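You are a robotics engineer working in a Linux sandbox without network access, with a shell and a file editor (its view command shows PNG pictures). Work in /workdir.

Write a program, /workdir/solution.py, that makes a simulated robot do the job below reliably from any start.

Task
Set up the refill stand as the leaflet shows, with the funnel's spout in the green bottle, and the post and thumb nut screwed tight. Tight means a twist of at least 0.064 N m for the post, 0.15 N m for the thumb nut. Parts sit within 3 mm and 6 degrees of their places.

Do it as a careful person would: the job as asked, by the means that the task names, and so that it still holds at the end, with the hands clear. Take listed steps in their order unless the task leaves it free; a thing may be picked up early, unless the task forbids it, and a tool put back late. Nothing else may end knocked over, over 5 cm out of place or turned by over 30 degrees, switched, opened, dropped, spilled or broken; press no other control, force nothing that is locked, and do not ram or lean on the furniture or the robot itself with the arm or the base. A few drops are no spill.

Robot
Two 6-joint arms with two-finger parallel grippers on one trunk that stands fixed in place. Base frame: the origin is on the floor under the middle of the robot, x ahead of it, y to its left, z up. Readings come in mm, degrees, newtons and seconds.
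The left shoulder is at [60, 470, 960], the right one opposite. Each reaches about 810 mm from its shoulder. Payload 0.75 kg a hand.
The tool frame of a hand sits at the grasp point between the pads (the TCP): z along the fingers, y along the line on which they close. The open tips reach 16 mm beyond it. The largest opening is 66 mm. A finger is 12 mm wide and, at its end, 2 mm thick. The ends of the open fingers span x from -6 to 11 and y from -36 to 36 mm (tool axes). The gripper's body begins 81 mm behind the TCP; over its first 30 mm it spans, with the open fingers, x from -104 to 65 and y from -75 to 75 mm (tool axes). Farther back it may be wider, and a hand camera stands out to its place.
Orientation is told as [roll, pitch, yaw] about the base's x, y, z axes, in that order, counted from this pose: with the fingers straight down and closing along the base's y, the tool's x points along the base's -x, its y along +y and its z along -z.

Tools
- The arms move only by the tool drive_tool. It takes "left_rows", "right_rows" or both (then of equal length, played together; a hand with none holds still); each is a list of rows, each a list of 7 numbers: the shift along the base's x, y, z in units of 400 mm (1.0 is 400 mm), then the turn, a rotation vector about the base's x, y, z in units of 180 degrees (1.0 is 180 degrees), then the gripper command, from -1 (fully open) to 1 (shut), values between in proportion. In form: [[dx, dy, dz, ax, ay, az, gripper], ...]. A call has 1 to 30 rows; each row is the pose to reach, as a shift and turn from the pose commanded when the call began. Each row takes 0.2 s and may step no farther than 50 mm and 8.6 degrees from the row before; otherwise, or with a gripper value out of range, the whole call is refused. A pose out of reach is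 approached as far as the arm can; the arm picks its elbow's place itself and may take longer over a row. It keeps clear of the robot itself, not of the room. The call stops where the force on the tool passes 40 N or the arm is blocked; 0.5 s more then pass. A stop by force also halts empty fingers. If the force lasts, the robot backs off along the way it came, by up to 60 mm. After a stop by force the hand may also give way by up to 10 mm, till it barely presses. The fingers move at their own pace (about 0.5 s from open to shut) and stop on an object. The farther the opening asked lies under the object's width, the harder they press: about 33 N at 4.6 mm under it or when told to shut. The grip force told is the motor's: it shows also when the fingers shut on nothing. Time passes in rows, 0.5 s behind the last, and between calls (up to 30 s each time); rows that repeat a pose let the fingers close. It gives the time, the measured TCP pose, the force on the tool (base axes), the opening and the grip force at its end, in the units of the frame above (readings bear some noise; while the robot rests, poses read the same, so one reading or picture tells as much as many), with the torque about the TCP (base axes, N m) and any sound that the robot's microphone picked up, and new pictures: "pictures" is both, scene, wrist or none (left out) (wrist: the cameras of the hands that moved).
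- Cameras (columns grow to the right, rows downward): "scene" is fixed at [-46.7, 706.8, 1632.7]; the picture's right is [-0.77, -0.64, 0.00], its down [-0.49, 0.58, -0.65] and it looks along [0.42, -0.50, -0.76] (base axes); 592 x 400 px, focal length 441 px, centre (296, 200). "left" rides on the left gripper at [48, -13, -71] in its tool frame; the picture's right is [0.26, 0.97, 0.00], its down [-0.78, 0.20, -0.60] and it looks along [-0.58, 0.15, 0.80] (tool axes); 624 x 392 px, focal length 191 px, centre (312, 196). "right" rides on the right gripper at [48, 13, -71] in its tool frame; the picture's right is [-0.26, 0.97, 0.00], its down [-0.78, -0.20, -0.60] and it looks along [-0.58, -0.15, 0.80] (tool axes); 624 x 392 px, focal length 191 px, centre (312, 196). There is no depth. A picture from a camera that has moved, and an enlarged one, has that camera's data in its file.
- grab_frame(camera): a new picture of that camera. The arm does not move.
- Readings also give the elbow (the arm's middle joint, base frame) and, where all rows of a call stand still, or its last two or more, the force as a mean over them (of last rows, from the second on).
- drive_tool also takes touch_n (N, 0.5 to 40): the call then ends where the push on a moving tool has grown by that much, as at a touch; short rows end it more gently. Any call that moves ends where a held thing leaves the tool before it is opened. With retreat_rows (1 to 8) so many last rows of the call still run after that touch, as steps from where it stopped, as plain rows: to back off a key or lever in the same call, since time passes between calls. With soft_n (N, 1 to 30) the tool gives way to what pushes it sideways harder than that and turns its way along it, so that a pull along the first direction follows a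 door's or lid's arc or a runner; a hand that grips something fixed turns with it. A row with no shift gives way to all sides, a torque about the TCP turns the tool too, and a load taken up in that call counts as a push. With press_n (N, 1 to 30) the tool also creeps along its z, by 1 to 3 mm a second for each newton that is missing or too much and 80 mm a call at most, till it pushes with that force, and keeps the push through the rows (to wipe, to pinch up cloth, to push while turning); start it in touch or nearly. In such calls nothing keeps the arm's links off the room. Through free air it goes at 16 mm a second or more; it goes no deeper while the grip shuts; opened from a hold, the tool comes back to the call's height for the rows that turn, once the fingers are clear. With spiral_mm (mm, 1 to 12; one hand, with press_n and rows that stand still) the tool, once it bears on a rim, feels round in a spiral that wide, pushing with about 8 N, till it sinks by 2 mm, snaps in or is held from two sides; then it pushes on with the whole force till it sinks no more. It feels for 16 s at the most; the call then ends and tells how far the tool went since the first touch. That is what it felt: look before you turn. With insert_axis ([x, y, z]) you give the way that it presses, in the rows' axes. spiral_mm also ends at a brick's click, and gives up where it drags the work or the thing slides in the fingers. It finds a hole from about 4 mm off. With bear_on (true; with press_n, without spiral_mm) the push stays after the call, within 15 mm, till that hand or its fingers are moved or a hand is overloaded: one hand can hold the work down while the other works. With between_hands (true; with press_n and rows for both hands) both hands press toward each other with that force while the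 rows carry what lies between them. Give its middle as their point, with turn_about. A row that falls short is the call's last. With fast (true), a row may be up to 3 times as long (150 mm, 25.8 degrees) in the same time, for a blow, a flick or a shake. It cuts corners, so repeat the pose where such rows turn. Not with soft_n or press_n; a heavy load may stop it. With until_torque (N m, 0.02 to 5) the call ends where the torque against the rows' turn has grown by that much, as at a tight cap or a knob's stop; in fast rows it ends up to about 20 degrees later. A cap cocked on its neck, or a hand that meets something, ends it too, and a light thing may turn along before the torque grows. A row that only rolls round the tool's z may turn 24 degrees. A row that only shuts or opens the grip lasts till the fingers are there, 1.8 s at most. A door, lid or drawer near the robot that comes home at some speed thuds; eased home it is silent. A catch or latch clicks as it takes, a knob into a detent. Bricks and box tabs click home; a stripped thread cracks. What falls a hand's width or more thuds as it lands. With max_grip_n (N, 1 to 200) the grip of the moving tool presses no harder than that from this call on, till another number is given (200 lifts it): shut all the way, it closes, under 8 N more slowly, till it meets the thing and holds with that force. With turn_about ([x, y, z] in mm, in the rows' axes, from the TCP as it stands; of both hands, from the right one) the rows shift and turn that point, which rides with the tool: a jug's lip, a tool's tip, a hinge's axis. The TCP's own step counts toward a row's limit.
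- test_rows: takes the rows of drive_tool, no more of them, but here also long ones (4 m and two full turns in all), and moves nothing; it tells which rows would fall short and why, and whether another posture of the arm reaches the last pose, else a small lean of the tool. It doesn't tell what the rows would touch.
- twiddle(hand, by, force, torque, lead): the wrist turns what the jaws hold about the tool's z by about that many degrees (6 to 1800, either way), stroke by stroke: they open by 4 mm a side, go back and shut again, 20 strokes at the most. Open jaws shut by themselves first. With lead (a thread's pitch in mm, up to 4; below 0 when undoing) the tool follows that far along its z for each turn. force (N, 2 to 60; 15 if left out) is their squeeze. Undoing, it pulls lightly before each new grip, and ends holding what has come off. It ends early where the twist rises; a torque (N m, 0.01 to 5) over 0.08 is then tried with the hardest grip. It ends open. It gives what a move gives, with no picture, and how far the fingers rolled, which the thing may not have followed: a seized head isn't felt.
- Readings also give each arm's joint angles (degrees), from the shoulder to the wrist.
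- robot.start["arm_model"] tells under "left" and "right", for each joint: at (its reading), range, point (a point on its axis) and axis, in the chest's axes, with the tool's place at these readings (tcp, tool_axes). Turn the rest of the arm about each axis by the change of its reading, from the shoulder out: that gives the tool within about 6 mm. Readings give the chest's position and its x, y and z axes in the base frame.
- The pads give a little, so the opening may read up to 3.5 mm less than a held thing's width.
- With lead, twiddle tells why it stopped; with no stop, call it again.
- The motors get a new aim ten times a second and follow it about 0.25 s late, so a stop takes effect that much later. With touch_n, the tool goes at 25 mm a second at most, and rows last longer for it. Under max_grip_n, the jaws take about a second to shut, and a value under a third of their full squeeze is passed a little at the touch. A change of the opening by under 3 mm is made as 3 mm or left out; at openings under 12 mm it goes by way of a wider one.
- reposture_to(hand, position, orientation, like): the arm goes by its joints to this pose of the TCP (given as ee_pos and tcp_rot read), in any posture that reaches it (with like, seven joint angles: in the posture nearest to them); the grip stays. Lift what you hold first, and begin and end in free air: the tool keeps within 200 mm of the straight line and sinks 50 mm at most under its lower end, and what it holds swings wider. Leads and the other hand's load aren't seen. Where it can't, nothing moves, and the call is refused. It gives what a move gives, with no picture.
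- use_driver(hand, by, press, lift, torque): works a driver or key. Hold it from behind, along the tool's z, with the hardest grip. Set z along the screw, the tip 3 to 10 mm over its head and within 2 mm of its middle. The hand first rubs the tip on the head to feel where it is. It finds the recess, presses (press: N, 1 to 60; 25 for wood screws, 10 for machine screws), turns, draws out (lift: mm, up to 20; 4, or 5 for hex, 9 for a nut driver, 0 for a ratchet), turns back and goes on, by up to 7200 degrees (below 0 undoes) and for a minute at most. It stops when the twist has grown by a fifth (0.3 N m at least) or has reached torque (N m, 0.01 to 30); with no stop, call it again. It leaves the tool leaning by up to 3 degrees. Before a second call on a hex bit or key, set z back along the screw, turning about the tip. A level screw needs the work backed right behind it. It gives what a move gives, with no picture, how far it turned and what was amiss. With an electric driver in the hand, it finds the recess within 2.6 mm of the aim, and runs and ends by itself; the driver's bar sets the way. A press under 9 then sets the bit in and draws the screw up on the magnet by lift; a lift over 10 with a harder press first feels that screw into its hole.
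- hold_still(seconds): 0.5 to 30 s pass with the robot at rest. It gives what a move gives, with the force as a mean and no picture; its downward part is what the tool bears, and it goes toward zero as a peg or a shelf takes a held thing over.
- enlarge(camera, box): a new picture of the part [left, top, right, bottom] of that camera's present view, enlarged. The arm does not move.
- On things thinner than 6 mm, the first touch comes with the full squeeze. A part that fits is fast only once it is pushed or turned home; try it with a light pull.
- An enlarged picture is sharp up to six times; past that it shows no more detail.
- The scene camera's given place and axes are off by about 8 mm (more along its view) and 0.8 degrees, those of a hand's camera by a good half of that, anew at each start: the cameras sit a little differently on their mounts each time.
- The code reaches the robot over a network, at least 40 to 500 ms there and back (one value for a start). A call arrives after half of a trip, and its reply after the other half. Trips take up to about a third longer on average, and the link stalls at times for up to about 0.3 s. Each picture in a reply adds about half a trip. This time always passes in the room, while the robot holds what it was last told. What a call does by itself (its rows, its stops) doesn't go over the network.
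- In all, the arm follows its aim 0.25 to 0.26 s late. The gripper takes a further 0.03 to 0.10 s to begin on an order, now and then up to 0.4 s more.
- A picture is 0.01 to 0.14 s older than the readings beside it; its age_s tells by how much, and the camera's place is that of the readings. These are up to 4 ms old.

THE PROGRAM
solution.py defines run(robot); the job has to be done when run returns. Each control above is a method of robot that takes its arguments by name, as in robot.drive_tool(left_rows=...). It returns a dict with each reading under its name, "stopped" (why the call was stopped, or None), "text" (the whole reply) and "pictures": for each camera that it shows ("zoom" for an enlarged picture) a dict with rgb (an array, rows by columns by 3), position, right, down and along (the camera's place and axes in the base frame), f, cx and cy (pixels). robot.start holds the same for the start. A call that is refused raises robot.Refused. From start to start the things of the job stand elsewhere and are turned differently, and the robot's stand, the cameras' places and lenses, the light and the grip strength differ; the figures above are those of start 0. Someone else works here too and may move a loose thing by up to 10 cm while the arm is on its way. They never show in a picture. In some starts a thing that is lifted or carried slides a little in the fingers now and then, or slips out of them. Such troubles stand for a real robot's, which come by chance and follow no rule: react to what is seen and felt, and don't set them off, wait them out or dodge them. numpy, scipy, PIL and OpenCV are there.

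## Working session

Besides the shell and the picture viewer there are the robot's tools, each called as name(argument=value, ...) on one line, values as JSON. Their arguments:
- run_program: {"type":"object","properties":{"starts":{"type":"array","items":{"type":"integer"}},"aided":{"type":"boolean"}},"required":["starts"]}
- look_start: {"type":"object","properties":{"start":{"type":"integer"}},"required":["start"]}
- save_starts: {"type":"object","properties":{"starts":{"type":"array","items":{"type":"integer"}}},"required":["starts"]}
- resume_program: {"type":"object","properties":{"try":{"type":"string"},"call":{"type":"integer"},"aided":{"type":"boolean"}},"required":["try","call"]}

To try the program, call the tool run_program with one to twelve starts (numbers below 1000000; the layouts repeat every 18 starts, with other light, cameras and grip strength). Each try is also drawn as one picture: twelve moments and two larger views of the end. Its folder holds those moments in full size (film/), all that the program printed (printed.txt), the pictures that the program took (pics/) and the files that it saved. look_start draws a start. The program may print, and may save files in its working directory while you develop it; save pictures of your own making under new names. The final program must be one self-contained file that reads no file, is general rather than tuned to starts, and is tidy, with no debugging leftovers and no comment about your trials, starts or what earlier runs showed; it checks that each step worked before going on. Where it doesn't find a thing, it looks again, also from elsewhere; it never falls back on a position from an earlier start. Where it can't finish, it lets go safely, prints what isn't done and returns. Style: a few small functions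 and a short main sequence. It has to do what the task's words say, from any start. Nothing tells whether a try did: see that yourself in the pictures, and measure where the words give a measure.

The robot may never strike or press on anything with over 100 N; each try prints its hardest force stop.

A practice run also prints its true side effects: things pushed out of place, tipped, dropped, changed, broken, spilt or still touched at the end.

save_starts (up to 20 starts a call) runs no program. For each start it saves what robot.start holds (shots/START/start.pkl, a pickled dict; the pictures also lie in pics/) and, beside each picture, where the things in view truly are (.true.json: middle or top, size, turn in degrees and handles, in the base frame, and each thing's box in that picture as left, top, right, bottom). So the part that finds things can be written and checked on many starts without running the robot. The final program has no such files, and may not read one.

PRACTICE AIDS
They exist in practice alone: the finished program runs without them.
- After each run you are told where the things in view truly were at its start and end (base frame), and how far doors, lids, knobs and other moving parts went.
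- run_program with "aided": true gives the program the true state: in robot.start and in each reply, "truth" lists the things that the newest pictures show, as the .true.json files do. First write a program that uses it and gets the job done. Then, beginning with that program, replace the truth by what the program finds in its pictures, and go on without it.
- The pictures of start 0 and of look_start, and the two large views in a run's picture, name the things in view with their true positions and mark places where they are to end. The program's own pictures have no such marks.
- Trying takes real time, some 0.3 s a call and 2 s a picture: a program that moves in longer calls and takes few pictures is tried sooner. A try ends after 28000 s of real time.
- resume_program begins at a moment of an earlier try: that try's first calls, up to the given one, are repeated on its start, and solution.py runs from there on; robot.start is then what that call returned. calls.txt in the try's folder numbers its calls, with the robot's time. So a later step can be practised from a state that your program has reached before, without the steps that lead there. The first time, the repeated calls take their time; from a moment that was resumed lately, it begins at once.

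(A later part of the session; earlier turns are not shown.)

```bash
cd /workdir; cat src/c_vision.py src/f_find.py; cat devlog.py
```

```text
# ---------------------------------------------------------------- edges in pictures

def lathe_edges(profile, eye, step):
    run = np.diff(profile, axis=0)
    length = norm(run, axis=1)
    normal = run[:, ::-1] * [1, -1] / length[:, None]
    away, toward = np.hypot(eye[0], eye[1]) + 1e-6, np.arctan2(eye[1], eye[0])
    out = []
    for k, (r, z) in enumerate(profile):
        a = np.linspace(0, 2 * np.pi, max(10, int(2 * np.pi * r / step)) * (r > 0), endpoint=False)
        sides = normal[max(k - 1, 0):k + 1]
        facing = np.outer(away * np.cos(a - toward) - r, sides[:, 0]) + (eye[2] - z) * sides[:, 1] > 0
        outline = facing[:, 0] != facing[:, -1]
        keep = outline | (facing.all(1) & (sides[0] @ sides[-1] < 0.9))
        c, s, (wide, high) = np.cos(a[keep]), np.sin(a[keep]), sides.mean(0) * 0.2
        out.append(np.c_[r * c, r * s, z + 0 * c, -s, c, 0 * c, wide * c, wide * s, high + 0 * c, outline[keep]])
    for k, (nr, nz) in enumerate(normal):
        c = (nr * profile[k, 0] + nz * (profile[k, 1] - eye[2])) / (nr * away) if nr > 0.05 else 2
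        if abs(c) < 1:
            n = int(length[k] / step) + 1
            r, z = (profile[k] + np.outer((np.arange(n) + 0.5) / n, run[k])).T
            for a in toward + np.arccos(c) * np.array([-1, 1]):
                radial = np.array([np.cos(a), np.sin(a), 0])
                rest = np.r_[(radial * run[k, 0] + UP * run[k, 1]) / length[k], (radial * nr + UP * nz) * 0.2, 1]
                out.append(np.c_[np.outer(r, radial) + np.outer(z, UP), np.tile(rest, (n, 1))])
    return np.vstack(out)


def box_edges(corners, bevel, eye, step):
    out = [np.zeros((0, 10))]
    for along, a, b in itertools.product(range(3), (0, 1), (0, 1)):
        i, j = (along + 1) % 3, (along + 2) % 3
        p, sign, bulge = np.zeros((3, 3))
        sign[i], sign[j], p[i], p[j] = 2 * a - 1, 2 * b - 1, corners[a, i], corners[b, j]
        p -= sign * bevel
        sight = (eye - p) * sign
        if (sight[i] > 0) != (sight[j] > 0):
            lo, hi = corners[:, along] + [bevel + 1, -bevel - 1]
            n = int(abs(hi - lo) / step) + 1
            bulge[i], bulge[j] = abs(sight[j]), abs(sight[i])
            points = np.tile(p + sign * bulge * bevel / norm(bulge), (n, 1))
            points[:, along] = lo + (hi - lo) * (np.arange(n) + 0.5) / n
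            out.append(np.c_[points, np.tile(np.r_[np.eye(3)[along], sign * 0.8, 1], (n, 1))])
    return np.vstack(out)


def edges(name, eye, step):
    """A thing's edges as seen from eye. A row holds a point, its tangent, a hair outward and 1 for an outline."""
    return np.vstack([lathe_edges(b, eye - a, step) + np.r_[a, np.zeros(7)] if kind == 'lathe'
                      else box_edges(a, b, eye, step) for kind, a, b in SHAPES[name]])


def lathe_hit(profile, eye, rays):
    best = np.full(len(rays), np.inf)
    flat, cross = (rays[:, :2] ** 2).sum(1), rays[:, :2] @ eye[:2]
    near = np.nonzero(eye[:2] @ eye[:2] - cross ** 2 / flat < profile[:, 0].max() ** 2)[0]
    if len(near):
        flat, cross, dz = flat[near, None], cross[near, None], rays[near, 2:]
        (r0, z0), (widen, rise) = profile[:-1].T, np.diff(profile, axis=0).T
        rise = np.where(rise == 0, 0.01, rise)
        slope = widen / rise
        at = r0 + slope * (eye[2] - z0)
        A, B, C = flat - (slope * dz) ** 2, cross - at * slope * dz, eye[:2] @ eye[:2] - at ** 2
        root = B * B - A * C
        t = (-B + np.sqrt(np.abs(root)) * np.array([-1, 1])[:, None, None]) / A
        share = (eye[2] + t * dz - z0) / rise
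        t[(root < 0) | (share < 0) | (share > 1) | (t < 0)] = np.inf
        best[near] = t.min((0, 2))
    return best


def first_hit(name, T, eye, rays):
    """How far along each ray, in ray lengths, the thing at pose T is first met."""
    eye, rays = apply(inv(T), eye), rays @ T[:3, :3]
    rays, best = np.where(np.abs(rays) < 1e-9, 1e-9, rays), np.inf
    for kind, a, b in SHAPES[name]:
        if kind == 'box':
            core = a + np.array([[0.4], [-0.4]]) * b - [[0, 0, 0], [0, 0, 6 * (name == 'foot')]]
            t = (core[:, None] - eye) / rays
            enter, leave = t.min(0).max(1), t.max(0).min(1)
            best = np.minimum(best, np.where((enter < leave) & (enter > 0), enter, np.inf))
        else:
            best = np.minimum(best, lathe_hit(b, eye - a, rays))
    return best


def sample(image, uv):
    uv = uv.astype(np.float32)
    return cv2.remap(image, uv[..., 0], uv[..., 1], cv2.INTER_LINEAR, borderMode=cv2.BORDER_REPLICATE)


class Picture:
    """A hand camera's picture, with the motor angles at which it was taken."""

    def __init__(self, shot, side, motors):
        self.rgb, self.side, self.motors = shot['rgb'], side, motors
        self.soft = cv2.GaussianBlur(np.sqrt(self.rgb.astype(np.float32) + 6) * 16, (0, 0), 0.7)
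        self.f, self.centre = shot['f'], np.array([shot['cx'], shot['cy']]) - 0.5
        self.size = np.array(self.rgb.shape[1::-1])
        self.free, self.shares = np.ones(self.rgb.shape[:2], np.uint8), None

    def pixels(self, local):
        return self.centre + self.f * local[..., :2] / np.maximum(local[..., 2:], 1e-3)

    def shows(self, uv, margin=3):
        inside = ((uv > margin) & (uv < self.size - 1 - margin)).all(-1)
        at = np.clip(uv, 0, self.size - 1).round().astype(int)
        return inside & (self.free[at[..., 1], at[..., 0]] > 0)

    def mask_fingers(self, mount, gap):
        for side, hull in itertools.product((-1, 1), FINGER):
            uv = self.pixels(apply(inv(mount), (hull + [0, gap / 2, 0]) * [1, side, 1]))
            cv2.fillConvexPoly(self.free, cv2.convexHull(np.clip(uv, -2e4, 2e4).round().astype(np.int32)), 0)
        self.free = cv2.erode(self.free, np.ones((3, 3), np.uint8), iterations=2 + int(self.f / 300))
        return self

    def peaks(self, uv, normal, reach):
        """Where, within reach pixels across each edge point, the colour steps, and how clearly; a mesh counts little."""
        line = uv[:, None] + normal[:, None] * np.arange(-reach - 1, reach + 2)[:, None]
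        along = normal[:, None, ::-1] * [1, -1] * (2.5 if self.f > 330 else 1)
        colour = sum(sample(self.soft, line + k * along) for k in range(-2, 3)) / 5
        step = colour[:, 2:] - colour[:, :-2]
        grey = step.mean(2, keepdims=True)
        strength = np.sqrt(grey[..., 0] ** 2 + 2 * ((step - grey) ** 2).sum(2)) * self.shows(line[:, 1:-1], 1)
        a, b, c = strength[:, :-2], strength[:, 1:-1], strength[:, 2:]
        peak = (b > a) & (b >= c) & (a > 0) & (c > 0)
        offset = np.arange(1 - reach, reach) + 0.5 * (a - c) / np.minimum(a - 2 * b + c, -1e-6) * peak
        weight = peak * np.clip((b - 2.5) / 10, 0, 1) * (0.6 + 0.4 * np.minimum(b / 60, 1))
        crowd = cv2.boxFilter(weight, -1, (25, 1), normalize=False, borderType=cv2.BORDER_CONSTANT)
        return offset, weight / np.maximum(1, crowd / 2.7) ** 3


def visible_edges(pic, camera, name, world):
    """The edges of a thing that a picture should show, and their normals in it; world holds all poses."""
    T, eye = world[name], camera[:3, 3]
    e = edges(name, apply(inv(T), eye), max(0.6, 4 * norm(eye - apply(T, SKIN[name].mean(0))) / pic.f))
    local = inv(camera) @ T
    p = apply(local, e[:, :3])
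    e = e[(p[:, 2] > 15) & pic.shows(pic.pixels(p))]
    for other in world:
        if len(e):
            rays = apply(T, e[:, :3] + e[:, 6:9]) - eye
            e = e[first_hit(other, world[other], eye, rays) > 1 - 0.5 / norm(rays, axis=1)]
    d = pic.pixels(apply(local, e[:, :3] + 0.1 * e[:, 3:6])) - pic.pixels(apply(local, e[:, :3]))
    return e, d[:, ::-1] * [1, -1] / (norm(d, axis=1, keepdims=True) + 1e-9)


def finger_outline(pic, mount, gap):
    """Points on the fingers' outlines, their pixels and their outward normals there."""
    line = np.repeat([0, 1, 2], (30, 8, 20))
    share = np.r_[np.linspace(.06, .94, 30), np.linspace(.2, .8, 8), np.linspace(.08, .92, 20)][:, None]
    run = (FINGER_EDGES[:, 1] - FINGER_EDGES[:, 0])[line]
    outward = np.array([(-.3, -1, 0), (0, -.5, 1), (1, 1, 0)])[line]
    P, run, outward = (np.vstack([v * [1, -1, 1], v])
                       for v in (FINGER_EDGES[line, 0] + run * share + [0, gap / 2, 0], run, outward))
    uv, ahead, out = (pic.pixels(apply(inv(mount), P + d)) for d in (0, run / 100, outward))
    normal = (ahead - uv)[:, ::-1] * [1, -1]
    return P, uv, normal * (np.sign((normal * (out - uv)).sum(1)) / norm(normal, axis=1))[:, None]


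def find_mount(pics, gap, nominal):
    """The camera's true pose in the tool frame, from the open fingers, and the share of their outline found."""
    P, _, normal = finger_outline(pics[0], nominal, gap)
    shifts = np.mgrid[-12:13, -12:13, -12:13].reshape(3, -1).T
    uv, grey = pics[0].pixels(apply(inv(nominal), P - shifts[:, None])), pics[0].soft.mean(2)
    contrast = sample(grey, uv + 2 * normal) - sample(grey, uv - 2 * normal)
    d = np.r_[shifts[np.clip(contrast, -25, 25).sum(1).argmax()], 0., 0, 0]
    for width in (1., .6, .4, .3, .2, .2):
        seen = []
        for pic in pics:
            P, uv, normal = finger_outline(pic, nudge(nominal, d), gap)
            offset, w = pic.peaks(uv, normal, 20)
            w = w * np.exp(-0.5 * (offset / np.hypot(width * pic.f / 90, 0.7)) ** 2)
            ok, place = w.sum(1) > 0.2, (uv * normal).sum(1) + (w * offset).sum(1) / (w.sum(1) + 1e-9)
            seen.append((pic, P[ok], normal[ok], place[ok]))
        d = least_squares(lambda v: np.concatenate([v / [3, 3, 3, .3, .3, .3]] + [
            (pic.pixels(apply(inv(nudge(nominal, v)), P)) * n).sum(1) - at for pic, P, n, at in seen]),
            d, loss='soft_l1').x
    return nudge(nominal, d), len(seen[0][1]) / len(uv)


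# ---------------------------------------------------------------- finding the things

# Mean and spread of log(red / green), log(blue / green) and log(brightness).
TINTS = {'wood': (.37, -.85, 4.5, .055, .2, .3), 'board': (-.11, 0, 4.6, .03, .03, .25),
         'teal': (-.23, -.07, 4.5, .06, .04, .3), 'black': (.02, -.09, 3.5, .08, .08, .3),
         'grey': (0, -.08, 4.25, .04, .04, .22), 'white': (.03, -.14, 4.95, .04, .05, .3),
         'glare': (0, -.03, 5.5, .05, .15, .12), 'red': (.74, -.19, 4.4, .2, .1, .45),
         'yellow': (.19, -.9, 4.8, .055, .35, .5), 'green': (-.45, -.67, 4.1, .15, .17, .4),
         'brass': (.29, -1.1, 3.85, .09, .25, .27), 'blue': (-.4, .35, 4.2, .12, .12, .5)}
LOOKS = {'post board': ['board'], 'funnel board': ['board'], 'leaflet': ['white', 'glare'], 'foot': ['teal'],
         'post': ['grey', 'white', 'glare', 'black'], 'sleeve': ['black'], 'cup': ['yellow'], 'bottle': ['green'],
         'ring arm': ['red'], 'thumb nut': ['yellow', 'glare', 'brass'], 'funnel': ['white', 'glare', 'grey'],
         'strainer': ['blue'], 'lid': ['grey']}
# The ways in which things rest, as they are laid out and, besides, after a fall.
RESTS = {'leaflet': [ry(29)], 'bottle': [ry(0), ry(90)], 'funnel': [ry(0), ry(71)], 'thumb nut': [ry(0), ry(22)]}
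FALLEN = {'post': [ry(90)], 'sleeve': [ry(90)], 'cup': [ry(90), ry(180)], 'thumb nut': [ry(90)], 'funnel': [ry(180)],
          'strainer': [ry(90), ry(180)], 'lid': [ry(138.5), ry(180)],
          'ring arm': [ry(pitch) @ turn([roll, 0, 0]) for pitch, roll in ((-6.6, 90), (-6.6, -90), (12.9, 180))]}
YAWS = {'leaflet': range(-30, 31, 3), 'foot': range(0, 360, 6), 'ring arm': range(0, 360, 8),
        **{board: range(-120, -59, 4) for board in BOARDS}}
REGIONS = {'post board': ((240, 560), (-450, -150)), 'funnel board': ((240, 560), (0, 350)),
           'leaflet': ((500, 800), (-150, 400))}
WORKTOP = (190, 680), (-600, 460)


def floor_at(belief, places):
    """The height of the table, a board or the foot under each place."""
    height = np.full(np.shape(places)[:-1], TABLE)
    for slab in filter(belief.__contains__, (*BOARDS, 'foot')):
        corner = SHAPES[slab][0][1][1]
        height[(np.abs(apply(inv(belief[slab]), places)) < corner)[..., :2].all(-1)] = TABLE + corner[2]
    return height


def grid(x, y, step):
    return np.mgrid[x[0]:x[1] + 0.1:step, y[0]:y[1] + 0.1:step, 0:1].reshape(3, -1).T


def read(pic, camera, image, points, unseen=0):
    """An image's values where the picture shows these points."""
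    uv = pic.pixels(apply(inv(camera), points)).reshape(-1, 2)
    values, shown = np.full((len(uv),) + image.shape[2:], unseen, np.float32), np.nonzero(pic.shows(uv))[0]
    for k in range(0, len(shown), 30000):
        values[shown[k:k + 30000]] = sample(image, uv[None, shown[k:k + 30000]])[0]
    return values.reshape(points.shape[:-1] + image.shape[2:])


def tint_shares(pic, camera):
    """How likely each pixel is to have each tint. The table and the boards tell the camera's colour cast."""
    r, g, b = np.log(cv2.GaussianBlur(pic.rgb.astype(np.float32), (0, 0), 0.9) + 8).transpose(2, 0, 1)
    x, tints = np.dstack([r - g, b - g, (r + g + b) / 3]), np.array(list(TINTS.values()), np.float32)
    top = read(pic, camera, x, grid((250, 500), (-450, 350), 6) + TABLE * UP)
    for width in (2, 1.5, 1):
        miss = top[:, None] - tints[:2, :3]
        w = np.exp(-0.5 * ((miss / tints[:2, 3:] / width) ** 2).sum(2))[..., None] / tints[:2, 3:] ** 2
        cast = (w * miss).sum((0, 1)) / (w.sum((0, 1)) + 10 / tints[1, 3:] ** 2)
        x, top = x - cast, top - cast
    like = np.array([np.exp(-0.5 * (((x - t[:3]) / t[3:]) ** 2).sum(2)) for t in tints])
    return dict(zip(TINTS, like / (like.sum(0) + 0.02)))


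class Clues:
    """What a wide picture tells of one thing: where its colour is, and where edges are."""

    def __init__(self, belief, pic, name):
        self.belief, self.pic, self.name, self.camera = belief, pic, name, belief.camera(pic)[0]
        pic.shares = pic.shares or tint_shares(pic, self.camera)
        size = np.ptp(SKIN[name], axis=0).max()
        self.step, blur = 3 + size / 35, 1 + size / 140
        self.blinds = {n: T for n, T in belief.world().items() if n != 'leaflet' and name in GRIPS}
        self.colour = sum(pic.shares[t] for t in LOOKS[name])
        self.blob = self.colour * (1 - 0.7 * cv2.blur(self.colour, (int(size * 2),) * 2))
        soft = cv2.GaussianBlur(pic.soft, (0, 0), blur)
        gv, gu = np.gradient(3 * soft - 2 * soft.mean(2, keepdims=True), axis=(0, 1))
        doubled = np.dstack([(gu * gu - gv * gv).mean(2), 2 * (gu * gv).mean(2)])
        strength = norm(doubled, axis=2, keepdims=True) + 1e-6
        self.edges = doubled / strength * np.minimum(np.sqrt(strength) * blur / 7, 1)

    def at(self, image, points, unseen=0):
        return read(self.pic, self.camera, image, points, unseen)

    def places(self, rest):
        """Where, over the table and before the leaflet, the thing's middle may be."""
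        places, eye, shares = grid(*REGIONS.get(self.name, WORKTOP), self.step), self.camera[:3, 3], self.pic.shares
        height = SKIN[self.name] @ rest[2]
        places[:, 2] = TABLE
        if self.name not in REGIONS:
            places[:, 2] = floor_at(self.belief, places)
            top = cv2.blur(shares['wood'] + shares['board'] + shares['teal'], (61, 61))
            places = places[self.at(top, places, 1) > 0.2] + UP * (height.mean() - height.min())
            places = places[self.at(cv2.dilate(self.blob, np.ones((11, 11))), places) > 0.25]
            if 'leaflet' in self.belief:
                return places[first_hit('leaflet', self.belief['leaflet'], eye, places - eye) > 1.03]
            return places
        return places + UP * (height.mean() - height.min())

    def guesses(self, rests):
        """Poses in which the thing would cover most of its colour."""
        middle, out = SKIN[self.name].mean(0), []
        body, sign = SKIN[self.name][np.linspace(0, len(SKIN[self.name]) - 1, 50).astype(int)], np.ones(50)
        if self.name == 'leaflet':
            body = np.array(list(itertools.product([0], np.linspace(-228, 228, 16), (-18, 14, 50))))
            sign = np.where((np.abs(body[:, 1]) < 210) & (body[:, 2] > 0), 1., -1.)
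        for rest in rests:
            places, found = self.places(rest), []
            yaws = YAWS.get(self.name, range(0, 360, 12) if abs(rest[2, 2]) < 0.99 else [0])
            for R in (rz(yaw) @ rest for yaw in yaws if len(places)):
                cover = self.at(self.blob, places[:, None] + (body - middle) @ R.T, 0.15) @ sign
                for _ in range(2 if len(yaws) > 1 else 10):
                    k = cover.argmax()
                    found.append((cover[k], pose(places[k] - R @ middle, R)))
                    cover[norm(places - places[k], axis=1) < 25] = 0
            out += [T for cover, T in sorted(found, key=lambda f: -f[0])[:40] if cover > 0.5 * max(f[0] for f in found)]
        return out

    def support(self, T, shifts):
        """The sum of how well edges and colour bear out the thing's edges, for each shift of T; and their weight."""
        e, normal = visible_edges(self.pic, self.camera, self.name, {**self.blinds, self.name: T})
        weight, outline = 0.4 + 0.6 * e[:, 9], e[e[:, 9] > 0]
        doubled = np.c_[normal[:, 0] ** 2 - normal[:, 1] ** 2, 2 * normal.prod(1)] * weight[:, None]
        hair = outline[:, 6:9] / norm(outline[:, 6:9], axis=1, keepdims=True) * self.step / 1.5
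        inside, outside = (self.at(self.colour, apply(T, outline[:, :3] + d) + shifts) for d in (-hair, hair))
        along = (self.at(self.edges, apply(T, e[:, :3]) + shifts) * doubled).sum((1, 2))
        return 0.6 * along + 0.4 * (inside * (1 - 0.6 * outside)).mean(1) * weight.sum() if len(outline) else 0 * along, weight.sum()

    def inner_colour(self, T):
        """How much of the thing's colour there is at each point just inside its outline."""
        e = visible_edges(self.pic, self.camera, self.name, {**self.blinds, self.name: T})[0]
        e = e[e[:, 9] > 0]
        return self.at(self.colour, apply(T, e[:, :3] - e[:, 6:9] / norm(e[:, 6:9], axis=1, keepdims=True) * self.step / 1.5))


def clues(belief, pics, name):
    return [Clues(belief, pic, name) for pic in pics]


def rank(views, guesses, reach=3):
    """The guessed poses, each shifted by a few steps to where it fits best, with their scores; the likeliest first."""
    span = -reach * views[0].step, reach * views[0].step
    shifts, tried, ranked = grid(span, span, views[0].step / 2)[:, None], [], []
    for T in guesses:
        if all(np.abs(between(T, G) / [8, 8, 8, 1, 1, 1]).max() > 1 for G in tried):
            tried.append(T)
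            votes = [view.support(T, shifts) for view in views]
            score = sum(v[0] for v in votes) / (sum(v[1] for v in votes) + 10)
            ranked.append((score.max(), shift(T, shifts[score.argmax(), 0])))
    return sorted(ranked, key=lambda r: -r[0])


def tie(belief, pics, name):
    """Brings the errors of the arm that took the pictures roughly into line with a thing that the other arm found."""
    (T, J), (C, Jc) = belief.locate(name), belief.camera(pics[0])
    score, seen = rank(clues(belief, pics, name), [T], 7)[0]
    D = (J - carry(Jc, T[:3, 3] - C[:3, 3]))[:2]
    note('tie', score, (seen - T)[:2, 3])
    belief.x += belief.P @ D.T @ np.linalg.solve(D @ belief.P @ D.T, (seen - T)[:2, 3]) * (score > 0.33)
    observe(belief, pics, [name], 5)


def rest_spread(belief, name, T):
    """How far a thing may be off a guess: little in height and lean where it stands on a level floor."""
    skin = apply(T, SKIN[name])
    around = skin + 6 * (skin - skin.mean(0)) / norm(skin - skin.mean(0), axis=1, keepdims=True)
    if name in BOARDS or abs(T[2, 2]) > 0.99 and not np.ptp(floor_at(belief, around)):
        return [30, 30, 0.3, 0.3, 0.3, 8]
    return [30, 30, 3, 8, 8, 8]


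def overlaps(belief, name):
    """Whether a part would take up the room of another thing, or lie within one."""
    world, around = {n: T for n, T in belief.world().items() if n != name}, [rz(a)[:, 0] for a in range(0, 360, 60)]
    others = np.vstack([apply(T, SKIN[n]) for n, T in world.items()])
    gaps = cKDTree(others[others[:, 2] > TABLE + BOARD + 3]).query(apply(belief[name], SKIN[name]))[0]
    return (gaps < 4.5).mean() > 0.3 or any(
        first_hit(n, T, middle(belief, name), np.array(around)).max() < 60 for n, T in world.items())


def tinted(belief, views, name):
    """1 where a thing has its colour, less where it lacks it."""
    colour = np.concatenate([view.inner_colour(belief[name]) for view in views])
    return min(1, 0.6 + 2 * colour.sum() / max(1, len(colour)))


def find(belief, pics, name, hints=(), fallen=False):
    """Searches the pictures for a thing, round the hinted poses first, and puts it into the belief if it is found."""
    belief.anchor.pop(name, None)
    start, best, views = belief.state(), (0.5 + 0.05 * fallen, None), clues(belief, pics, name)
    for T in hints:
        belief.put(name, T, np.full(6, 0.5))
        share, state = search(belief, pics, name, [2, 2, 3.5, 7, 7, 3] if fallen else [1.5, 1.5, 2, 1.5, 1.5, 3])
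        note('hint', name, share, tinted(belief, views, name))
        best = max(best, (share * tinted(belief, views, name), state), key=lambda b: b[0])
        belief.restore(start)
    rests, to_beat = RESTS.get(name, [ry(0)]) + FALLEN.get(name, []) * fallen, best[0] + 0.07 * bool(best[1])
    ranked = rank(views, [T for view in views for T in view.guesses(rests)]) if best[0] < SURE + 0.06 * fallen else []
    for score, T in ranked[:4 + 4 * fallen]:
        if score > max(0.33, 0.85 * ranked[0][0]):
            belief.put(name, T, rest_spread(belief, name, T))
            share = fit(belief, pics, [name], 3 + np.ptp(SKIN[name], axis=0).max() / 50).get(name, 0)
            share *= min(1, 0.5 + score) * tinted(belief, views, name)
            if share > max(best[0], to_beat) and not (name in GRIPS and overlaps(belief, name)):
                best = share, belief.state()
            belief.restore(start)
    belief.restore(best[1] or start)
    note('find', name, np.array([r[0] for r in ranked[:4]]), round(best[0], 2))
    return best[0] * bool(best[1])


import pickle, time as _time
np.set_printoptions(precision=2, suppress=True, linewidth=200)
_SH={'stand foot':'foot','spacer sleeve':'sleeve','ring arm':'ring arm','bottle cup':'cup','refill bottle':'bottle','funnel lid':'lid','thumb nut':'thumb nut','post board':'post board','funnel board':'funnel board','funnel':'funnel','post':'post','strainer':'strainer'}
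_LOG=open('log.txt','w');_T0=_time.time();_NOW=[0.,0];_TRUTH={};_LOOKS=[]
def _fmt(w):
    if isinstance(w,dict): return '{'+' '.join('%s:%.2f'%(k.replace(' board','B').replace(' ',''),v) for k,v in w.items())+'}'
    if isinstance(w,(float,np.floating)): return '%.2f'%w
    return str(w)
def note(*words):
    print('[%d %.0fs %.0fr]'%(_NOW[1],_NOW[0],_time.time()-_T0),*map(_fmt,words),file=_LOG,flush=True)
class Spy:
    def __init__(self,robot): self.r=robot;self.start=robot.start;self.Refused=robot.Refused
    def __getattr__(self,n):
        f=getattr(self.r,n)
        def g(**k):
            r=f(**k);_NOW[1]+=1;_NOW[0]=r.get('time',_NOW[0])
            for t in r.get('truth') or []:
                if t['name'] in _SH and 'size' in t: _TRUTH[_SH[t['name']]]=dict(t,at=_NOW[1])
            if r.get('stopped') and 'torque grew' not in r['stopped']: note('STOPPED',n,r['stopped'])
            for line in r['text'].split('\n'):
                if 'sound' in line or 'heard' in line: note('SOUND',line)
            pass
            return r
        return g
def _draw(pic,cam,world):
    im=pic.rgb.copy()
    for n in world:
        e,_=visible_edges(pic,cam,n,world)
        for uv,o in zip(pic.pixels(apply(inv(cam)@world[n],e[:,:3])),e[:,9]):
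            cv2.circle(im,tuple((uv*16).round().astype(int).tolist()),9,(255,0,255) if o else (0,255,255),-1,cv2.LINE_AA,4)
    return im
_look=Arm.look
def _spylook(self,*spots,**k):
    before=self.belief.state()
    sc=_look(self,*spots,**k);n=_NOW[1]
    note('look',self.side,sc)
    cam=self.belief.camera(self.pics[0])[0]
    pickle.dump(dict(pics=[dict(rgb=cv2.imencode('.png',p.rgb,[16,1])[1],f=p.f,cx=p.centre[0]+.5,cy=p.centre[1]+.5) for p in self.pics],side=self.side,q=self.q,gap=self.gap,before=before,after=self.belief.state(),motors=dict(self.belief.motors),mount=self.belief.mount,truth=dict(_TRUTH)),open('look%04d.pkl'%n,'wb'))
    return sc
Arm.look=_spylook
def compare(B,*names):
    for n in names or list(B.anchor):
        if n in _TRUTH and n in B:
            t=_TRUTH[n];T=B[n];mid=(SKIN[n].max(0)+SKIN[n].min(0))/2
            note('   ',n,'err',apply(T,mid)-t['centre'],'tilt %.1f/%s'%(angle(T[:3,2],UP),t['tilt']),'yaw %.1f/%s'%(bearing(T[:,0]),t['yaw']),t['centre'],'@',t['at'])
def status(a,*w):
    r=a.reply;note(*w,'tool',a.tool[:3,3],'gap',a.gap,'F',r[a.side+'_force'],'M',r[a.side+'_moment'],'grip',r[a.side+'_grasp_force'])
_views=Job.views
def _spyviews(self,side,which):
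    pics=_views(self,side,which)
    pickle.dump(dict(pics=[dict(rgb=cv2.imencode('.png',p.rgb,[16,1])[1],f=p.f,cx=p.centre[0]+.5,cy=p.centre[1]+.5,q=p.motors) for p in pics],side=side,gap=self.arms[side].gap,state=self.belief.state(),motors=dict(self.belief.motors),mount=self.belief.mount,truth=dict(_TRUTH)),open('views%04d.pkl'%_NOW[1],'wb'))
    return pics
Job.views=_spyviews
def checkpoint(J,label):
    J.arms['left'].robot.hold_still(seconds=.5)
    st=dict(belief=J.belief.__dict__,arms={s:{k:v for k,v in a.__dict__.items() if k not in('robot','belief','pics','reply')} for s,a in J.arms.items()},job={k:v for k,v in J.__dict__.items() if k not in('belief','arms')},call=_NOW[1])
    pickle.dump(st,open('state%04d.pkl'%_NOW[1],'wb'));note('CHECKPOINT',label,_NOW[1])
def revive(robot,blob):
    import base64,zlib
    st=pickle.loads(zlib.decompress(base64.b64decode(blob)));J=Job.__new__(Job);J.__dict__.update(st['job']);_NOW[1]=st['call']
    J.belief=Belief();J.belief.__dict__.update(st['belief']);J.arms={}
    for s,d in st['arms'].items():
        a=J.arms[s]=Arm.__new__(Arm);a.__dict__.update(d);a.robot=robot;a.belief=J.belief;a.reply=robot.start
    return J
def _spystep(verb):
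    f=getattr(Job,verb)
    def g(self,name):
        f(self,name);self.done.add((verb,name))
        compare(self.belief,*({name:0,'foot':0} if verb not in('survey','inspect') else ()));checkpoint(self,verb+' '+name)
    setattr(Job,verb,g)
for _v in ('survey','position','mount','screw','inspect'): _spystep(_v)
_recover=Job.recover
def _spyrecover(self,lost,failures):
    self.pending=(lost,failures);checkpoint(self,'trouble');self.pending=None
    try: _recover(self,lost,failures)
    finally: compare(self.belief,*[n for n in self.belief.world() if n==lost or n in _TRUTH and norm(apply(self.belief[n],(SKIN[n].max(0)+SKIN[n].min(0))/2)-_TRUTH[n]['centre'])>12]or['foot'])
Job.recover=_spyrecover
_run=run;_Job=Job
def run(robot):
    global Job
    robot=Spy(robot)
    if 'BLOB' in globals():
        J=revive(robot,BLOB)
        if 'experiment' in globals(): return experiment(J)
        Job=lambda r:J
        if getattr(J,'pending',None):
            with contextlib.suppress(Trouble): J.recover(*J.pending)
    try: _run(robot)
    finally: note('END cpu',_time.process_time())
```

```bash
cd /workdir; cat tools/lg.py tools/tr.py; grep -n "TROUBLE\|STEP\|STOPPED\|SOUND\|REFUSED" runs/027_start53/log.txt | cut -c1-170 | head -100
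```

```text
import sys,glob,re
d=glob.glob('/workdir/runs/%s*'%sys.argv[1].replace(':','_start'))
d=[x for x in d if ':' not in sys.argv[1] or x.endswith('_start'+sys.argv[1].split(':')[1])][0]
a,b=(int(v) for v in (sys.argv[2:4] or (0,99999)));pat=sys.argv[4] if len(sys.argv)>4 else '.';neg=pat.startswith('!')
for l in open(d+'/log.txt'):
    m=re.match(r'\[(\d+) \d+s \d+r\] *(.*)',l)
    if m and a<=int(m[1])<=b and bool(re.search(pat.lstrip('!'),m[2]))!=neg:
        t=re.sub(r'np\.\w+\(([^)]*)\)',r'\1',m[2]);t=re.sub(r'(\d\.\d\d)\d+',r'\1',t);t=re.sub(r'(\d\d\.\d)\d',r'\1',t);t=re.sub(r' +',' ',t).replace('[ ','[').replace(' ]',']').replace('.0,',',').replace('.0]',']').replace(':0.',':.')
        print(m[1],t[:190])
import sys,subprocess
# tr.py run nbefore maxtroubles [skip]
out=subprocess.run(['python3','/workdir/tools/lg.py',sys.argv[1],'0','99999','!CHECK|hint|^place|^look|^shove'],capture_output=True,text=True).stdout.split('\n')
nb,mx=int(sys.argv[2]),int(sys.argv[3]);sk=int(sys.argv[4]) if len(sys.argv)>4 else 0;last=-1;k=0
for i,l in enumerate(out):
    if 'TROUBLE' in l:
        k+=1
        if k<=sk: continue
        if k>mx+sk: break
        a=max(last+1,i-nb)
        if a>last+1: print('...')
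        print('\n'.join(x[:170] for x in out[a:i+1]));last=i
1:[2 2s 2r] STEP survey table
38:[59 121s 424r] STEP position foot
100:[174 304s 606r] STOPPED drive_tool stopped in row 6 (right hand): the arm was blocked (hand on something outside); the commanded pose is now the measured one
117:[200 343s 645r] STEP mount post
139:[248 408s 721r] STEP screw post
162:[340 532s 850r] STEP mount sleeve
271:[475 714s 1097r] TROUBLE the sleeve does not go in None
274:[479 723s 1107r] STEP mount sleeve
331:[585 854s 1271r] TROUBLE the sleeve does not go in None
346:[622 905s 1332r] STEP mount sleeve
385:[679 986s 1429r] TROUBLE the foot is not where it was foot
399:[714 1038s 1490r] STEP mount sleeve
407:[731 1064s 1522r] STOPPED drive_tool stopped in row 8 (right hand): the held thing left the tool; the commanded pose is now the measured one
408:[731 1064s 1522r] SOUND heard: thud
409:[732 1065s 1523r] TROUBLE the right arm was stopped None
414:[747 1088s 1539r] STEP mount sleeve
547:[912 1318s 1883r] TROUBLE the sleeve does not go in None
561:[953 1382s 1967r] STEP mount sleeve
610:[1033 1496s 2092r] STEP mount cup
640:[1098 1586s 2190r] STEP mount bottle
663:[1148 1658s 2281r] STEP mount ring arm
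691:[1201 1733s 2382r] STEP mount thumb nut
699:[1219 1761s 2415r] STOPPED drive_tool stopped in row 5 (right hand): the held thing left the tool; the commanded pose is now the measured one
700:[1220 1762s 2416r] TROUBLE the right arm was stopped None
708:[1235 1784s 2449r] STEP mount thumb nut
716:[1254 1823s 2486r] STOPPED drive_tool stopped in row 5 (right hand): the held thing left the tool; the commanded pose is now the measured one
717:[1255 1824s 2487r] TROUBLE the right arm was stopped None
725:[1270 1845s 2516r] STEP mount thumb nut
746:[1310 1915s 2598r] STEP screw thumb nut
885:[1951 2728s 4166r] TROUBLE the thumb nut is not tight None
896:[1965 2748s 4205r] STEP screw thumb nut
1031:[2570 3541s 5640r] TROUBLE the thumb nut is not tight None
1040:[2584 3561s 5671r] STEP screw thumb nut
1180:[3224 4392s 7335r] TROUBLE the thumb nut is not tight None
1189:[3238 4412s 7368r] STEP screw thumb nut
1323:[3846 5200s 8692r] TROUBLE the thumb nut is not tight None
1332:[3860 5220s 8723r] STEP screw thumb nut
1457:[4421 5954s 10097r] TROUBLE the thumb nut is not tight None
1466:[4436 5977s 10133r] STEP screw thumb nut
1591:[5023 6741s 11676r] TROUBLE the thumb nut is not tight None
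1600:[5037 6764s 11710r] STEP screw thumb nut
1638:[5176 6972s 12058r] STEP mount funnel
1707:[5268 7107s 12252r] TROUBLE the funnel does not sit right funnel
1721:[5283 7137s 12295r] STEP mount funnel
1749:[5332 7227s 12386r] STEP mount strainer
1754:[5337 7240s 12398r] TROUBLE the strainer is not where it was strainer
1764:[5351 7268s 12427r] STEP mount strainer
1785:[5397 7342s 12506r] STEP mount lid
1793:[5414 7370s 12532r] STOPPED drive_tool stopped in row 6 (left hand): the held thing left the tool; the commanded pose is now the measured one
1794:[5415 7372s 12532r] TROUBLE the left arm was stopped None
1804:[5430 7394s 12557r] STEP mount lid
1824:[5476 7470s 12643r] STEP inspect stand
```

```bash
cd /workdir; python3 tools/lg.py 027:53 1270 1970 '!CHECK|hint|^look' | cut -c1-150 | head -120
```

```text
1270 review thumb nut {funnelB:.80 postB:.82 foot:.76 cup:.82 bottle:.76 strainer:.72 funnel:.62 sleeve:.81 ringarm:.69 thumbnut:.21}
1270 review thumb nut {funnelB:.80 postB:.82 foot:.76 cup:.82 bottle:.76 strainer:.72 funnel:.62 sleeve:.81 ringarm:.65 thumbnut:.19}
1270 find thumb nut [0.52 0.47 0.44 0.44] 0.71
1270 thumb nut err [-2.08 1.04 -0.7] tilt 90.8/90 yaw 159.9/-11.0 [495, -152, 764] @ 1270
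1270 STEP mount thumb nut
1270 sits thumb nut [29.6 -129.6 -157] 90.8 104.1
1270 plan thumb nut (23.2, 'right') 90.0 28 None
1286 in hand [12.8 -0.22 7.67] [-1. -0.01 0.02] 26.2
1286 place 2.24
1297 lined up 1.00 [0.36 0.17 13.7] 0.81
1298 down [-0.82 -0.26 7.29] [0.2, 0.8, 0.3] 0
1299 down [-0.65 -0.24 2.39] [0, -2.1, 0.9] 0
1300 down [-0.22 -0.5 -2.72] [-0.8, -4.1, 1] 0
1303 seen [-1.02 0.45 -4.12] 4.67
1309 sits thumb nut [-1.17 0.77 -6.31] 2.40 -69.1
1309 thumb nut err [-4.37 0.31 -0.13] tilt 2.6/178 yaw -14.6/140.0 [373, -94, 921] @ 1309
1309 foot err [-3.55 1.15 -0.66] tilt 0.2/0 yaw 54.6/54.0 [403, -54, 765] @ 1309
1310 STEP screw thumb nut
1319 steady 3.92
1340 ring miss -0.81
1350 regrip 0.43 [-0.45 0.2 1.13]
1353 stroke True 149.4 [-0.39 -0.19 0.] [0.02, -0.01, 0] [0.01 -1.53 -0.14 0.07 -0.3 -0.04]
1358 ring miss -0.08
1365 regrip 0.53 [-0.39 0.12 1.12]
1385 twist [0.02 -0.02 -0.01 -0.02 0.03 0.04 0.02 -0.01 0.02]
1390 ring miss -0.15
1397 regrip 0.09 [-0.35 0.11 1.05]
1400 stroke True 149.7 [-0.5 -0.1 0.] [-0.02, 0.03, 0.02] [-0.09 -1.39 -0.54 0.07 0.27 -0.02]
1405 ring miss -0.11
1412 regrip 0.56 [-0.3 0.05 0.98]
1432 twist [0.03 0. 0.01 -0.01 0.03 0.01 0.04 0.06 0.02]
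1437 ring miss -0.08
1444 regrip 0.39 [-0.3 0.04 1.75]
1447 stroke True 149.6 [-0.7 -0.08 0.] [0.03, -0.05, 0] [0.08 -1.16 -0.12 0.01 -0.13 0.02]
1452 ring miss -0.15
1459 regrip 0.67 [-0.32 0.06 1.33]
1479 twist [-0.03 0. 0.07 0.04 0.01 0.04 0.02 0.01 0.01]
1484 ring miss -0.12
1491 regrip 0.80 [-0.32 0.03 1.06]
1494 stroke True 149.6 [-0.6 -0.15 0.] [-0.03, 0.03, -0.01] [0.01 -1.14 -0.02 0.01 -0.07 0.11]
1499 ring miss -0.04
1502 regrip 0.39 [-0.31 -0. 1.3]
1522 twist [0.02 0. 0. 0.02 -0.01 -0.01 -0.01 0.01 0.]
1527 ring miss -0.11
1534 regrip 1.09 [-0.3 -0. 1.8]
1537 stroke True 149.5 [-0.66 -0.23 0.] [-0.01, 0.09, 0.06] [-0.07 -1.03 -0.07 0.01 -0.07 0.08]
1542 ring miss -0.04
1548 regrip 0.56 [-0.31 -0.02 1.34]
1568 twist [-0.03 0.03 0.01 -0.02 0.03 0.02 0.01 0.02 -0.04]
1573 ring miss 0.01
1580 regrip 0.45 [-0.31 -0.04 1.06]
1583 stroke True 149.3 [-0.47 -0.4 0.] [-0.01, 0.03, 0.01] [0.04 -0.98 -0.35 0.01 -0.08 0.24]
1588 ring miss 0.00
1595 regrip 1.46 [-0.27 -0.06 1.47]
1615 twist [-0.02 -0.01 -0.01 0.01 0. -0.01 -0.02 -0.01 0.03]
1620 ring miss 0.01
1627 regrip 0.53 [-0.27 -0.06 1.56]
1630 stroke True 149.5 [-0.54 -0.41 0.] [-0.05, 0.18, 0] [0.02 -0.83 -0.66 0.01 -0.08 0.22]
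1635 ring miss 0.05
1642 regrip 1.79 [-0.24 -0.08 1.46]
1662 twist [0.01 0.02 -0.02 0.03 0. 0. -0.01 -0.04 0.02]
1667 ring miss -0.03
1674 regrip 0.26 [-0.24 -0.09 1.51]
1677 stroke True 149.3 [-0.55 -0.41 0.] [0.06, 0.05, 0.04] [-0.06 -0.86 -0.43 0.01 0.09 0.11]
1682 ring miss 0.05
1689 regrip 0.67 [-0.22 -0.09 1.56]
1709 twist [0. 0.02 0.01 0. -0.02 0.02 0. 0. -0.01]
1714 ring miss -0.02
1721 regrip 0.24 [-0.21 -0.09 1.52]
1724 stroke True 149.6 [-0.71 -0.41 0.] [0.06, 0.07, 0.02] [-0.07 -0.91 -0.31 0.01 0.1 -0.03]
1729 ring miss 0.06
1735 regrip 0.51 [-0.19 -0.09 1.51]
1755 twist [0.01 0.03 -0.01 0. 0.01 0. 0.01 0. 0.01]
1760 ring miss 0.14
1766 regrip 0.47 [-0.17 -0.1 1.49]
1769 stroke True 149.5 [-0.58 -0.46 0.] [-0.03, 0.06, 0.02] [0.02 -0.91 -0.5 0.01 0.06 0.26]
1774 ring miss 0.07
1781 regrip 0.29 [-0.18 -0.09 1.52]
1801 twist [0.06 0.02 0.04 0.02 0.01 0.01 0.02 0.04 0.03]
1806 ring miss 0.12
1813 regrip 0.91 [-0.17 -0.1 1.03]
1816 stroke True 149.5 [-0.74 -0.47 0.] [0.03, -0.02, -0.02] [-0.08 -1.15 -0.46 0.06 0.03 -0.15]
1821 ring miss 0.18
1828 regrip 0.68 [-0.14 -0.12 1.5]
1848 twist [0.02 0.01 0.03 -0.01 0.01 0.04 0.03 0.02 0.02]
1853 ring miss 0.20
1859 regrip 0.56 [-0.14 -0.13 1.12]
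1862 stroke True 149.4 [-0.77 -0.56 0.] [-0.12, 0.02, 0.02] [0.02 -1.11 -0.62 0.39 -0.12 0.12]
1867 ring miss 0.19
1874 regrip 0.95 [-0.12 -0.15 1.53]
1894 twist [0.01 -0.01 -0.02 0.02 0.02 0. 0.01 0.03 -0.01]
1899 ring miss 0.00
1906 regrip 1.56 [-0.12 -0.15 1.42]
1909 stroke True 149.3 [-0.87 -0.48 0.] [-0.1, 0.04, -0.02] [0.09 -1.13 -0.9 0.12 -0.11 0.07]
1914 ring miss 0.06
1920 regrip 0.40 [-0.09 -0.16 1.63]
1940 twist [-0.02 0.06 0.04 -0.01 0.04 0.05 0.04 0.03 0.03]
1947 ring miss 0.08
1951 TROUBLE the thumb nut is not tight None
1965 review thumb nut {funnelB:.77 postB:.79 foot:.77 cup:.76 bottle:.70 strainer:.38 funnel:.78 lid:.75 sleeve:.84 ringarm:.72 post:.63 thumbnut:.59}
1965 review thumb nut {funnelB:.77 postB:.79 foot:.77 cup:.76 bottle:.70 strainer:.41 funnel:.78 lid:.74 sleeve:.84 ringarm:.72 post:.63 thumbnut:.59}
1965 find strainer [0.54 0.53 0.52 0.51] 0.77
1965 find thumb nut [0.5 0.49 0.46 0.45] 0.67
1965 thumb nut err [-4.15 -0.12 0.4] tilt 1.1/180 yaw 55.2/115.0 [374, -94, 921] @ 1965
1965 strainer err [-6.4 -8.28 11.1] tilt 92.5/13 yaw -22.5/110.0 [352, 115, 766] @ 1965
1965 STEP screw thumb nut
```

```bash
cd /workdir; python3 tools/lg.py 027:53 5020 5490 '!CHECK|hint|^look|^down' | cut -c1-150 | head -90; cat runs/027_start53/printed.txt | tail -30 | cut -c1-250
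```

```text
5023 TROUBLE the thumb nut is not tight None
5037 review thumb nut {funnelB:.77 postB:.79 foot:.74 cup:.77 bottle:.72 funnel:.76 lid:.73 sleeve:.84 ringarm:.73 post:.65 thumbnut:.60 strainer:.65}
5037 review thumb nut {funnelB:.77 postB:.80 foot:.74 cup:.78 bottle:.72 funnel:.77 lid:.73 sleeve:.84 ringarm:.72 post:.65 thumbnut:.60 strainer:.64}
5037 find thumb nut [0.51 0.48 0.47 0.47] 0.63
5037 thumb nut err [-2.89 -0.51 0.6] tilt 0.5/180 yaw 53.9/56.0 [373, -92, 921] @ 5037
5037 strainer err [-4.52 -9.4 12.1] tilt 91.7/13 yaw -16.0/110.0 [352, 115, 766] @ 5037
5037 STEP screw thumb nut
5050 steady 3.92
5066 ring miss -2.23
5076 regrip 0.55 [0.11 -0.39 1.37]
5079 stroke True 149.6 [-0.08 -0.07 0.] [0.07, -0.04, 0.01] [0.04 -1.34 -0.76 -0.1 0.6 0.11]
5084 ring miss 0.37
5091 regrip 0.64 [0.02 -0.36 1.89]
5094 stroke True 149.4 [-0.19 -0.26 0.] [-0.09, 0.1, 0] [-0.12 -0.79 -0.87 -0.09 0.28 0.07]
5099 ring miss 0.60
5106 regrip 1.04 [0.07 -0.42 1.27]
5126 twist [0.01 0.02 0. 0.06 0.03 0.02 0.01 -0.01 0.07]
5131 ring miss 0.78
5141 regrip 1.43 [0.05 -0.44 1.62]
5144 stroke True 149.4 [-0.39 -0.09 0.] [-0.08, 0.04, 0.01] [-0.06 -1.32 -0.99 0.02 0.21 0.07]
5149 ring miss -0.12
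5156 regrip 1.03 [0. -0.45 1.53]
5164 twist [0.1 0.22 0.34]
5171 ring miss -0.62
5175 sits thumb nut [0.01 -0.43 1.32] 0.21 -0.08
5175 thumb nut err [-3.87 -1. 0.39] tilt 0.4/180 yaw 53.8/161.0 [373, -92, 921] @ 5175
5175 foot err [-2.61 -0.47 -0.58] tilt 0.4/0 yaw 53.9/53.0 [402, -52, 765] @ 5175
5176 STEP mount funnel
5176 sits funnel [190.8 86.8 -86.7] 74.9 -57.8
5176 plan funnel (20.9, 'left') 90.0 58 None
5193 again funnel 0.54
5193 in hand [79.7 -3.11 -2.64] [-0.98 0.05 0.19] 56.2
5193 place 4.84
5197 again funnel 0.56
5201 again funnel 0.57
5201 again foot 0.78
5205 lined up 1.00 [0.48 0.14 52.1] 0.91
5236 again funnel 0.69
5236 seen [-6.62 -6.58 7.06] 25.5
5240 lined up 0.00 [0.27 -4.91 16.2] 1.51
5248 seen [1.16 0.81 11.3] 4.84
5252 again foot 0.73
5252 lined up 0.00 [-0.14 -5.39 19.3] 1.61
5262 seen [1.96 -1.1 0.34] 4.38
5268 sits funnel [1.99 -2.6 -0.21] 5.31 -157.1
5268 TROUBLE the funnel does not sit right funnel
5283 review funnel {funnelB:.78 postB:.80 foot:.24 cup:.22 bottle:.20 funnel:.70 sleeve:.83 ringarm:.70 post:.65 thumbnut:.67 strainer:.56}
5283 find foot [0.55 0.47 0.46 0.44] 0.76
5283 review funnel {funnelB:.77 postB:.81 cup:.79 bottle:.64 funnel:.29 lid:.37 sleeve:.83 ringarm:.44 post:.66 thumbnut:.68 strainer:.51 foot:.75}
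5283 find lid [0.42 0.34 0.33 0.32] 0.55
5283 find funnel [0.33 0.33 0.3 0.29] 0.61
5283 strainer err [0.49 -10.9 12.1] tilt 91.7/13 yaw -17.1/110.0 [349, 116, 766] @ 5283
5283 funnel err [0.76 -1.69 -0.08] tilt 8.5/5 yaw 52.9/160.0 [405, -22, 886] @ 5283
5283 STEP mount funnel
5283 sits funnel [0.4 -8.05 -0.88] 8.19 -12.9
5283 plan funnel (15.8, 'right') 10.0 58 None
5304 in hand [16.5 0.65 83.3] [-0.18 -0.01 -0.98] 56.9
5304 place 4.50
5312 lined up 1.00 [-0.11 0.49 52.5] 0.26
5325 seen [0.32 0.1 0.14] 0.22
5331 sits funnel [0.58 -0.23 0.43] 1.34 -9.91
5331 funnel err [-0.78 -1.66 0.17] tilt 0.8/0 yaw 55.5/160.0 [405, -22, 886] @ 5331
5331 foot err [0.72 -1.94 -0.56] tilt 0.3/0 yaw 52.8/53.0 [402, -52, 765] @ 5331
5332 STEP mount strainer
5332 sits strainer [66.1 113.0 -138.5] 91.4 -67.9
5332 plan strainer (19.8, 'left') 75.0 58 None
5337 again strainer 0.46
5337 TROUBLE the strainer is not where it was strainer
5351 review strainer {funnelB:.78 postB:.41 cup:.77 bottle:.67 lid:.75 sleeve:.66 ringarm:.29 strainer:.30 foot:.80 funnel:.51}
5351 find post board [0.27 0.27 0.21 0.2] 0.55
5351 review strainer {funnelB:.78 postB:.40 cup:.77 bottle:.67 lid:.75 sleeve:.66 ringarm:.29 strainer:.28 foot:.80 funnel:.51}
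5351 find strainer [0.82 0.82 0.81 0.77] 0.77
5351 strainer err [-0.01 -1.77 -0.43] tilt 11.7/13 yaw 6.7/110.0 [349, 116, 766] @ 5351
5351 STEP mount strainer
5351 sits strainer [83.3 125.9 -162.3] 11.3 -49.1
5351 plan strainer (16.8, 'left') 20.0 58 None
5369 in hand [8.58 0.08 25.9] [-0.34 -0. -0.94] 56.9
5369 place 4.26
5385 lined up 1.00 [-0.11 -0.31 12.8] 0.46
5390 seen [-0.49 -0.76 0.14] 0.59
5396 again strainer 0.82
5396 sits strainer [-0.13 1.83 0.04] 2.55 -142.6
5396 strainer err [-1.3 -2.45 0.27] tilt 2.8/3 yaw -83.9/22.0 [403, -20, 928] @ 5396
5396 foot err [0.82 -2.33 -0.58] tilt 0.3/0 yaw 53.2/53.0 [402, -52, 765] @ 5396
5397 STEP mount lid
5397 sits lid [-252.7 -7.41 -168.5] 2.34 114.7
5397 plan lid (13.2, 'left') 20.0 18 None
5413 in hand [10. 0.23 30.4] [-0.33 -0.01 -0.94] 16.6
5413 place 3.79
5414 STOPPED drive_tool stopped in row 6 (left hand): the held thing left the tool; the commanded pose is now the measured one
Trying again: the sleeve does not go in.
Trying again: the sleeve does not go in.
Trying again: the foot is not where it was.
Trying again: the right arm was stopped.
Trying again: the sleeve does not go in.
Trying again: the right arm was stopped.
Trying again: the right arm was stopped.
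Trying again: the thumb nut is not tight.
Trying again: the thumb nut is not tight.
Trying again: the thumb nut is not tight.
Trying again: the thumb nut is not tight.
Trying again: the thumb nut is not tight.
Trying again: the thumb nut is not tight.
Trying again: the funnel does not sit right.
Trying again: the strainer is not where it was.
Trying again: the left arm was stopped.
The stand is set up.
```

```bash
cd /workdir; python3 tools/lg.py 027:53 5414 5490 '!CHECK|hint|^down' | cut -c1-170 | head -60; ls runs/027_start53 | grep -v "look\|state\|views" | head -20
```

```text
5414 STOPPED drive_tool stopped in row 6 (left hand): the held thing left the tool; the commanded pose is now the measured one
5415 TROUBLE the left arm was stopped None
5430 review lid {funnelB:.81 cup:.22 lid:.21 foot:.37}
5430 find foot [0.22 0.21 0.2 0.18] 0.55
5430 review lid {funnelB:.81 cup:.21 lid:.21 foot:.37}
5430 find lid [0.66 0.59 0.59 0.59] 0.74
5430 lid err [-1.96 -0.47 -0.01] tilt 0.1/0 yaw -7.2/-93.0 [393, 222, 770] @ 5430
5430 STEP mount lid
5430 sits lid [-248.7 8.68 -168.8] 2.86 76.6
5430 plan lid (13.2, 'left') 20.0 18 None
5435 look left {funnelB:.80 postB:.79 cup:.80 bottle:.72 sleeve:.83 ringarm:.69 foot:.71 funnel:.62 strainer:.67 lid:.73}
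5441 look left {funnelB:.81 postB:.81 cup:.82 bottle:.80 sleeve:.84 ringarm:.65 foot:.72 funnel:.56 lid:.69}
5448 look left {funnelB:.84 cup:.77 bottle:.71 sleeve:.83 ringarm:.66 foot:.66 funnel:.53 lid:.78}
5448 in hand [10.5 -0.01 31.4] [-0.34 0. -0.94] 16.8
5448 place 3.51
5452 look left {postB:.85 cup:.71 bottle:.29 sleeve:.79 ringarm:.64 thumbnut:.79 foot:.76 funnel:.43 strainer:.50 lid:.78}
5456 look left {postB:.85 cup:.78 bottle:.67 sleeve:.82 ringarm:.72 foot:.75 funnel:.44 strainer:.42 lid:.75}
5464 lined up 1.00 [-1.41 -0.05 6.84] 0.97
5469 look left {postB:.84 cup:.70 bottle:.75 sleeve:.84 ringarm:.73 foot:.71 funnel:.64 strainer:.24 lid:.77}
5469 seen [-1.03 1.92 0.2] 3.01
5475 look left {postB:.77 cup:.82 bottle:.72 sleeve:.80 ringarm:.75 thumbnut:.71 foot:.68 funnel:.51 strainer:.29 lid:.77}
5475 sits lid [-0.56 2.52 0.2] 1.46 90.7
5475 lid err [-2.63 -3.01 -0.65] tilt 1.0/0 yaw 6.2/-77.0 [406, -24, 946] @ 5475
5475 foot err [0.52 -3.91 -0.6] tilt 0.3/0 yaw 52.7/53.0 [402, -52, 765] @ 5475
5476 STEP inspect stand
5486 review lid {funnelB:.80 postB:.79 cup:.76 bottle:.68 sleeve:.83 ringarm:.74 post:.68 thumbnut:.68 foot:.71 funnel:.69 strainer:.39 lid:.72}
5486 review lid {funnelB:.80 postB:.79 cup:.77 bottle:.68 sleeve:.83 ringarm:.74 post:.68 thumbnut:.67 foot:.72 funnel:.69 strainer:.35 lid:.72}
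5486 funnel board err [-2.69 -1.62 0.2] tilt 0.5/0 yaw -87.0/-88.0 [380, 226, 781] @ 5486
5486 post board err [0.92 -1.46 0.49] tilt 0.3/0 yaw -98.5/-99.0 [392, -248, 775] @ 5486
5486 cup err [-0.61 -1.76 0.22] tilt 1.0/0 yaw 69.4/152.0 [420, -30, 772] @ 5486
5486 bottle err [-1.59 -0.93 -0.12] tilt 0.4/0 yaw 89.2/-29.0 [420, -31, 810] @ 5486
5486 sleeve err [-0.82 -1.31 0.64] tilt 0.5/0 yaw -166.8/-126.0 [372, -92, 825] @ 5486
5486 ring arm err [-1.93 -0.88 1.16] tilt 0.6/2 yaw 65.1/64.0 [391, -53, 898] @ 5486
5486 post err [-0.92 -1.58 -0.21] tilt 0.3/0 yaw 48.0/-128.0 [372, -92, 849] @ 5486
5486 thumb nut err [-2. -1.62 0.24] tilt 0.2/178 yaw 52.6/172.0 [373, -92, 921] @ 5486
5486 foot err [0.11 -1.47 -0.57] tilt 0.3/0 yaw 52.7/53.0 [402, -52, 765] @ 5486
5486 funnel err [-2.25 -0.83 -0.06] tilt 0.8/0 yaw 56.2/161.0 [406, -22, 886] @ 5486
5486 strainer err [-3.27 -1.57 1.01] tilt 1.6/0 yaw -97.0/22.0 [406, -23, 928] @ 5486
5486 lid err [-2.8 -0.51 -0.29] tilt 0.9/0 yaw 6.2/-77.0 [406, -24, 946] @ 5486
5488 END cpu 694.4
calls.txt
film
film.png
log.txt
pics
printed.txt
solution.py
```

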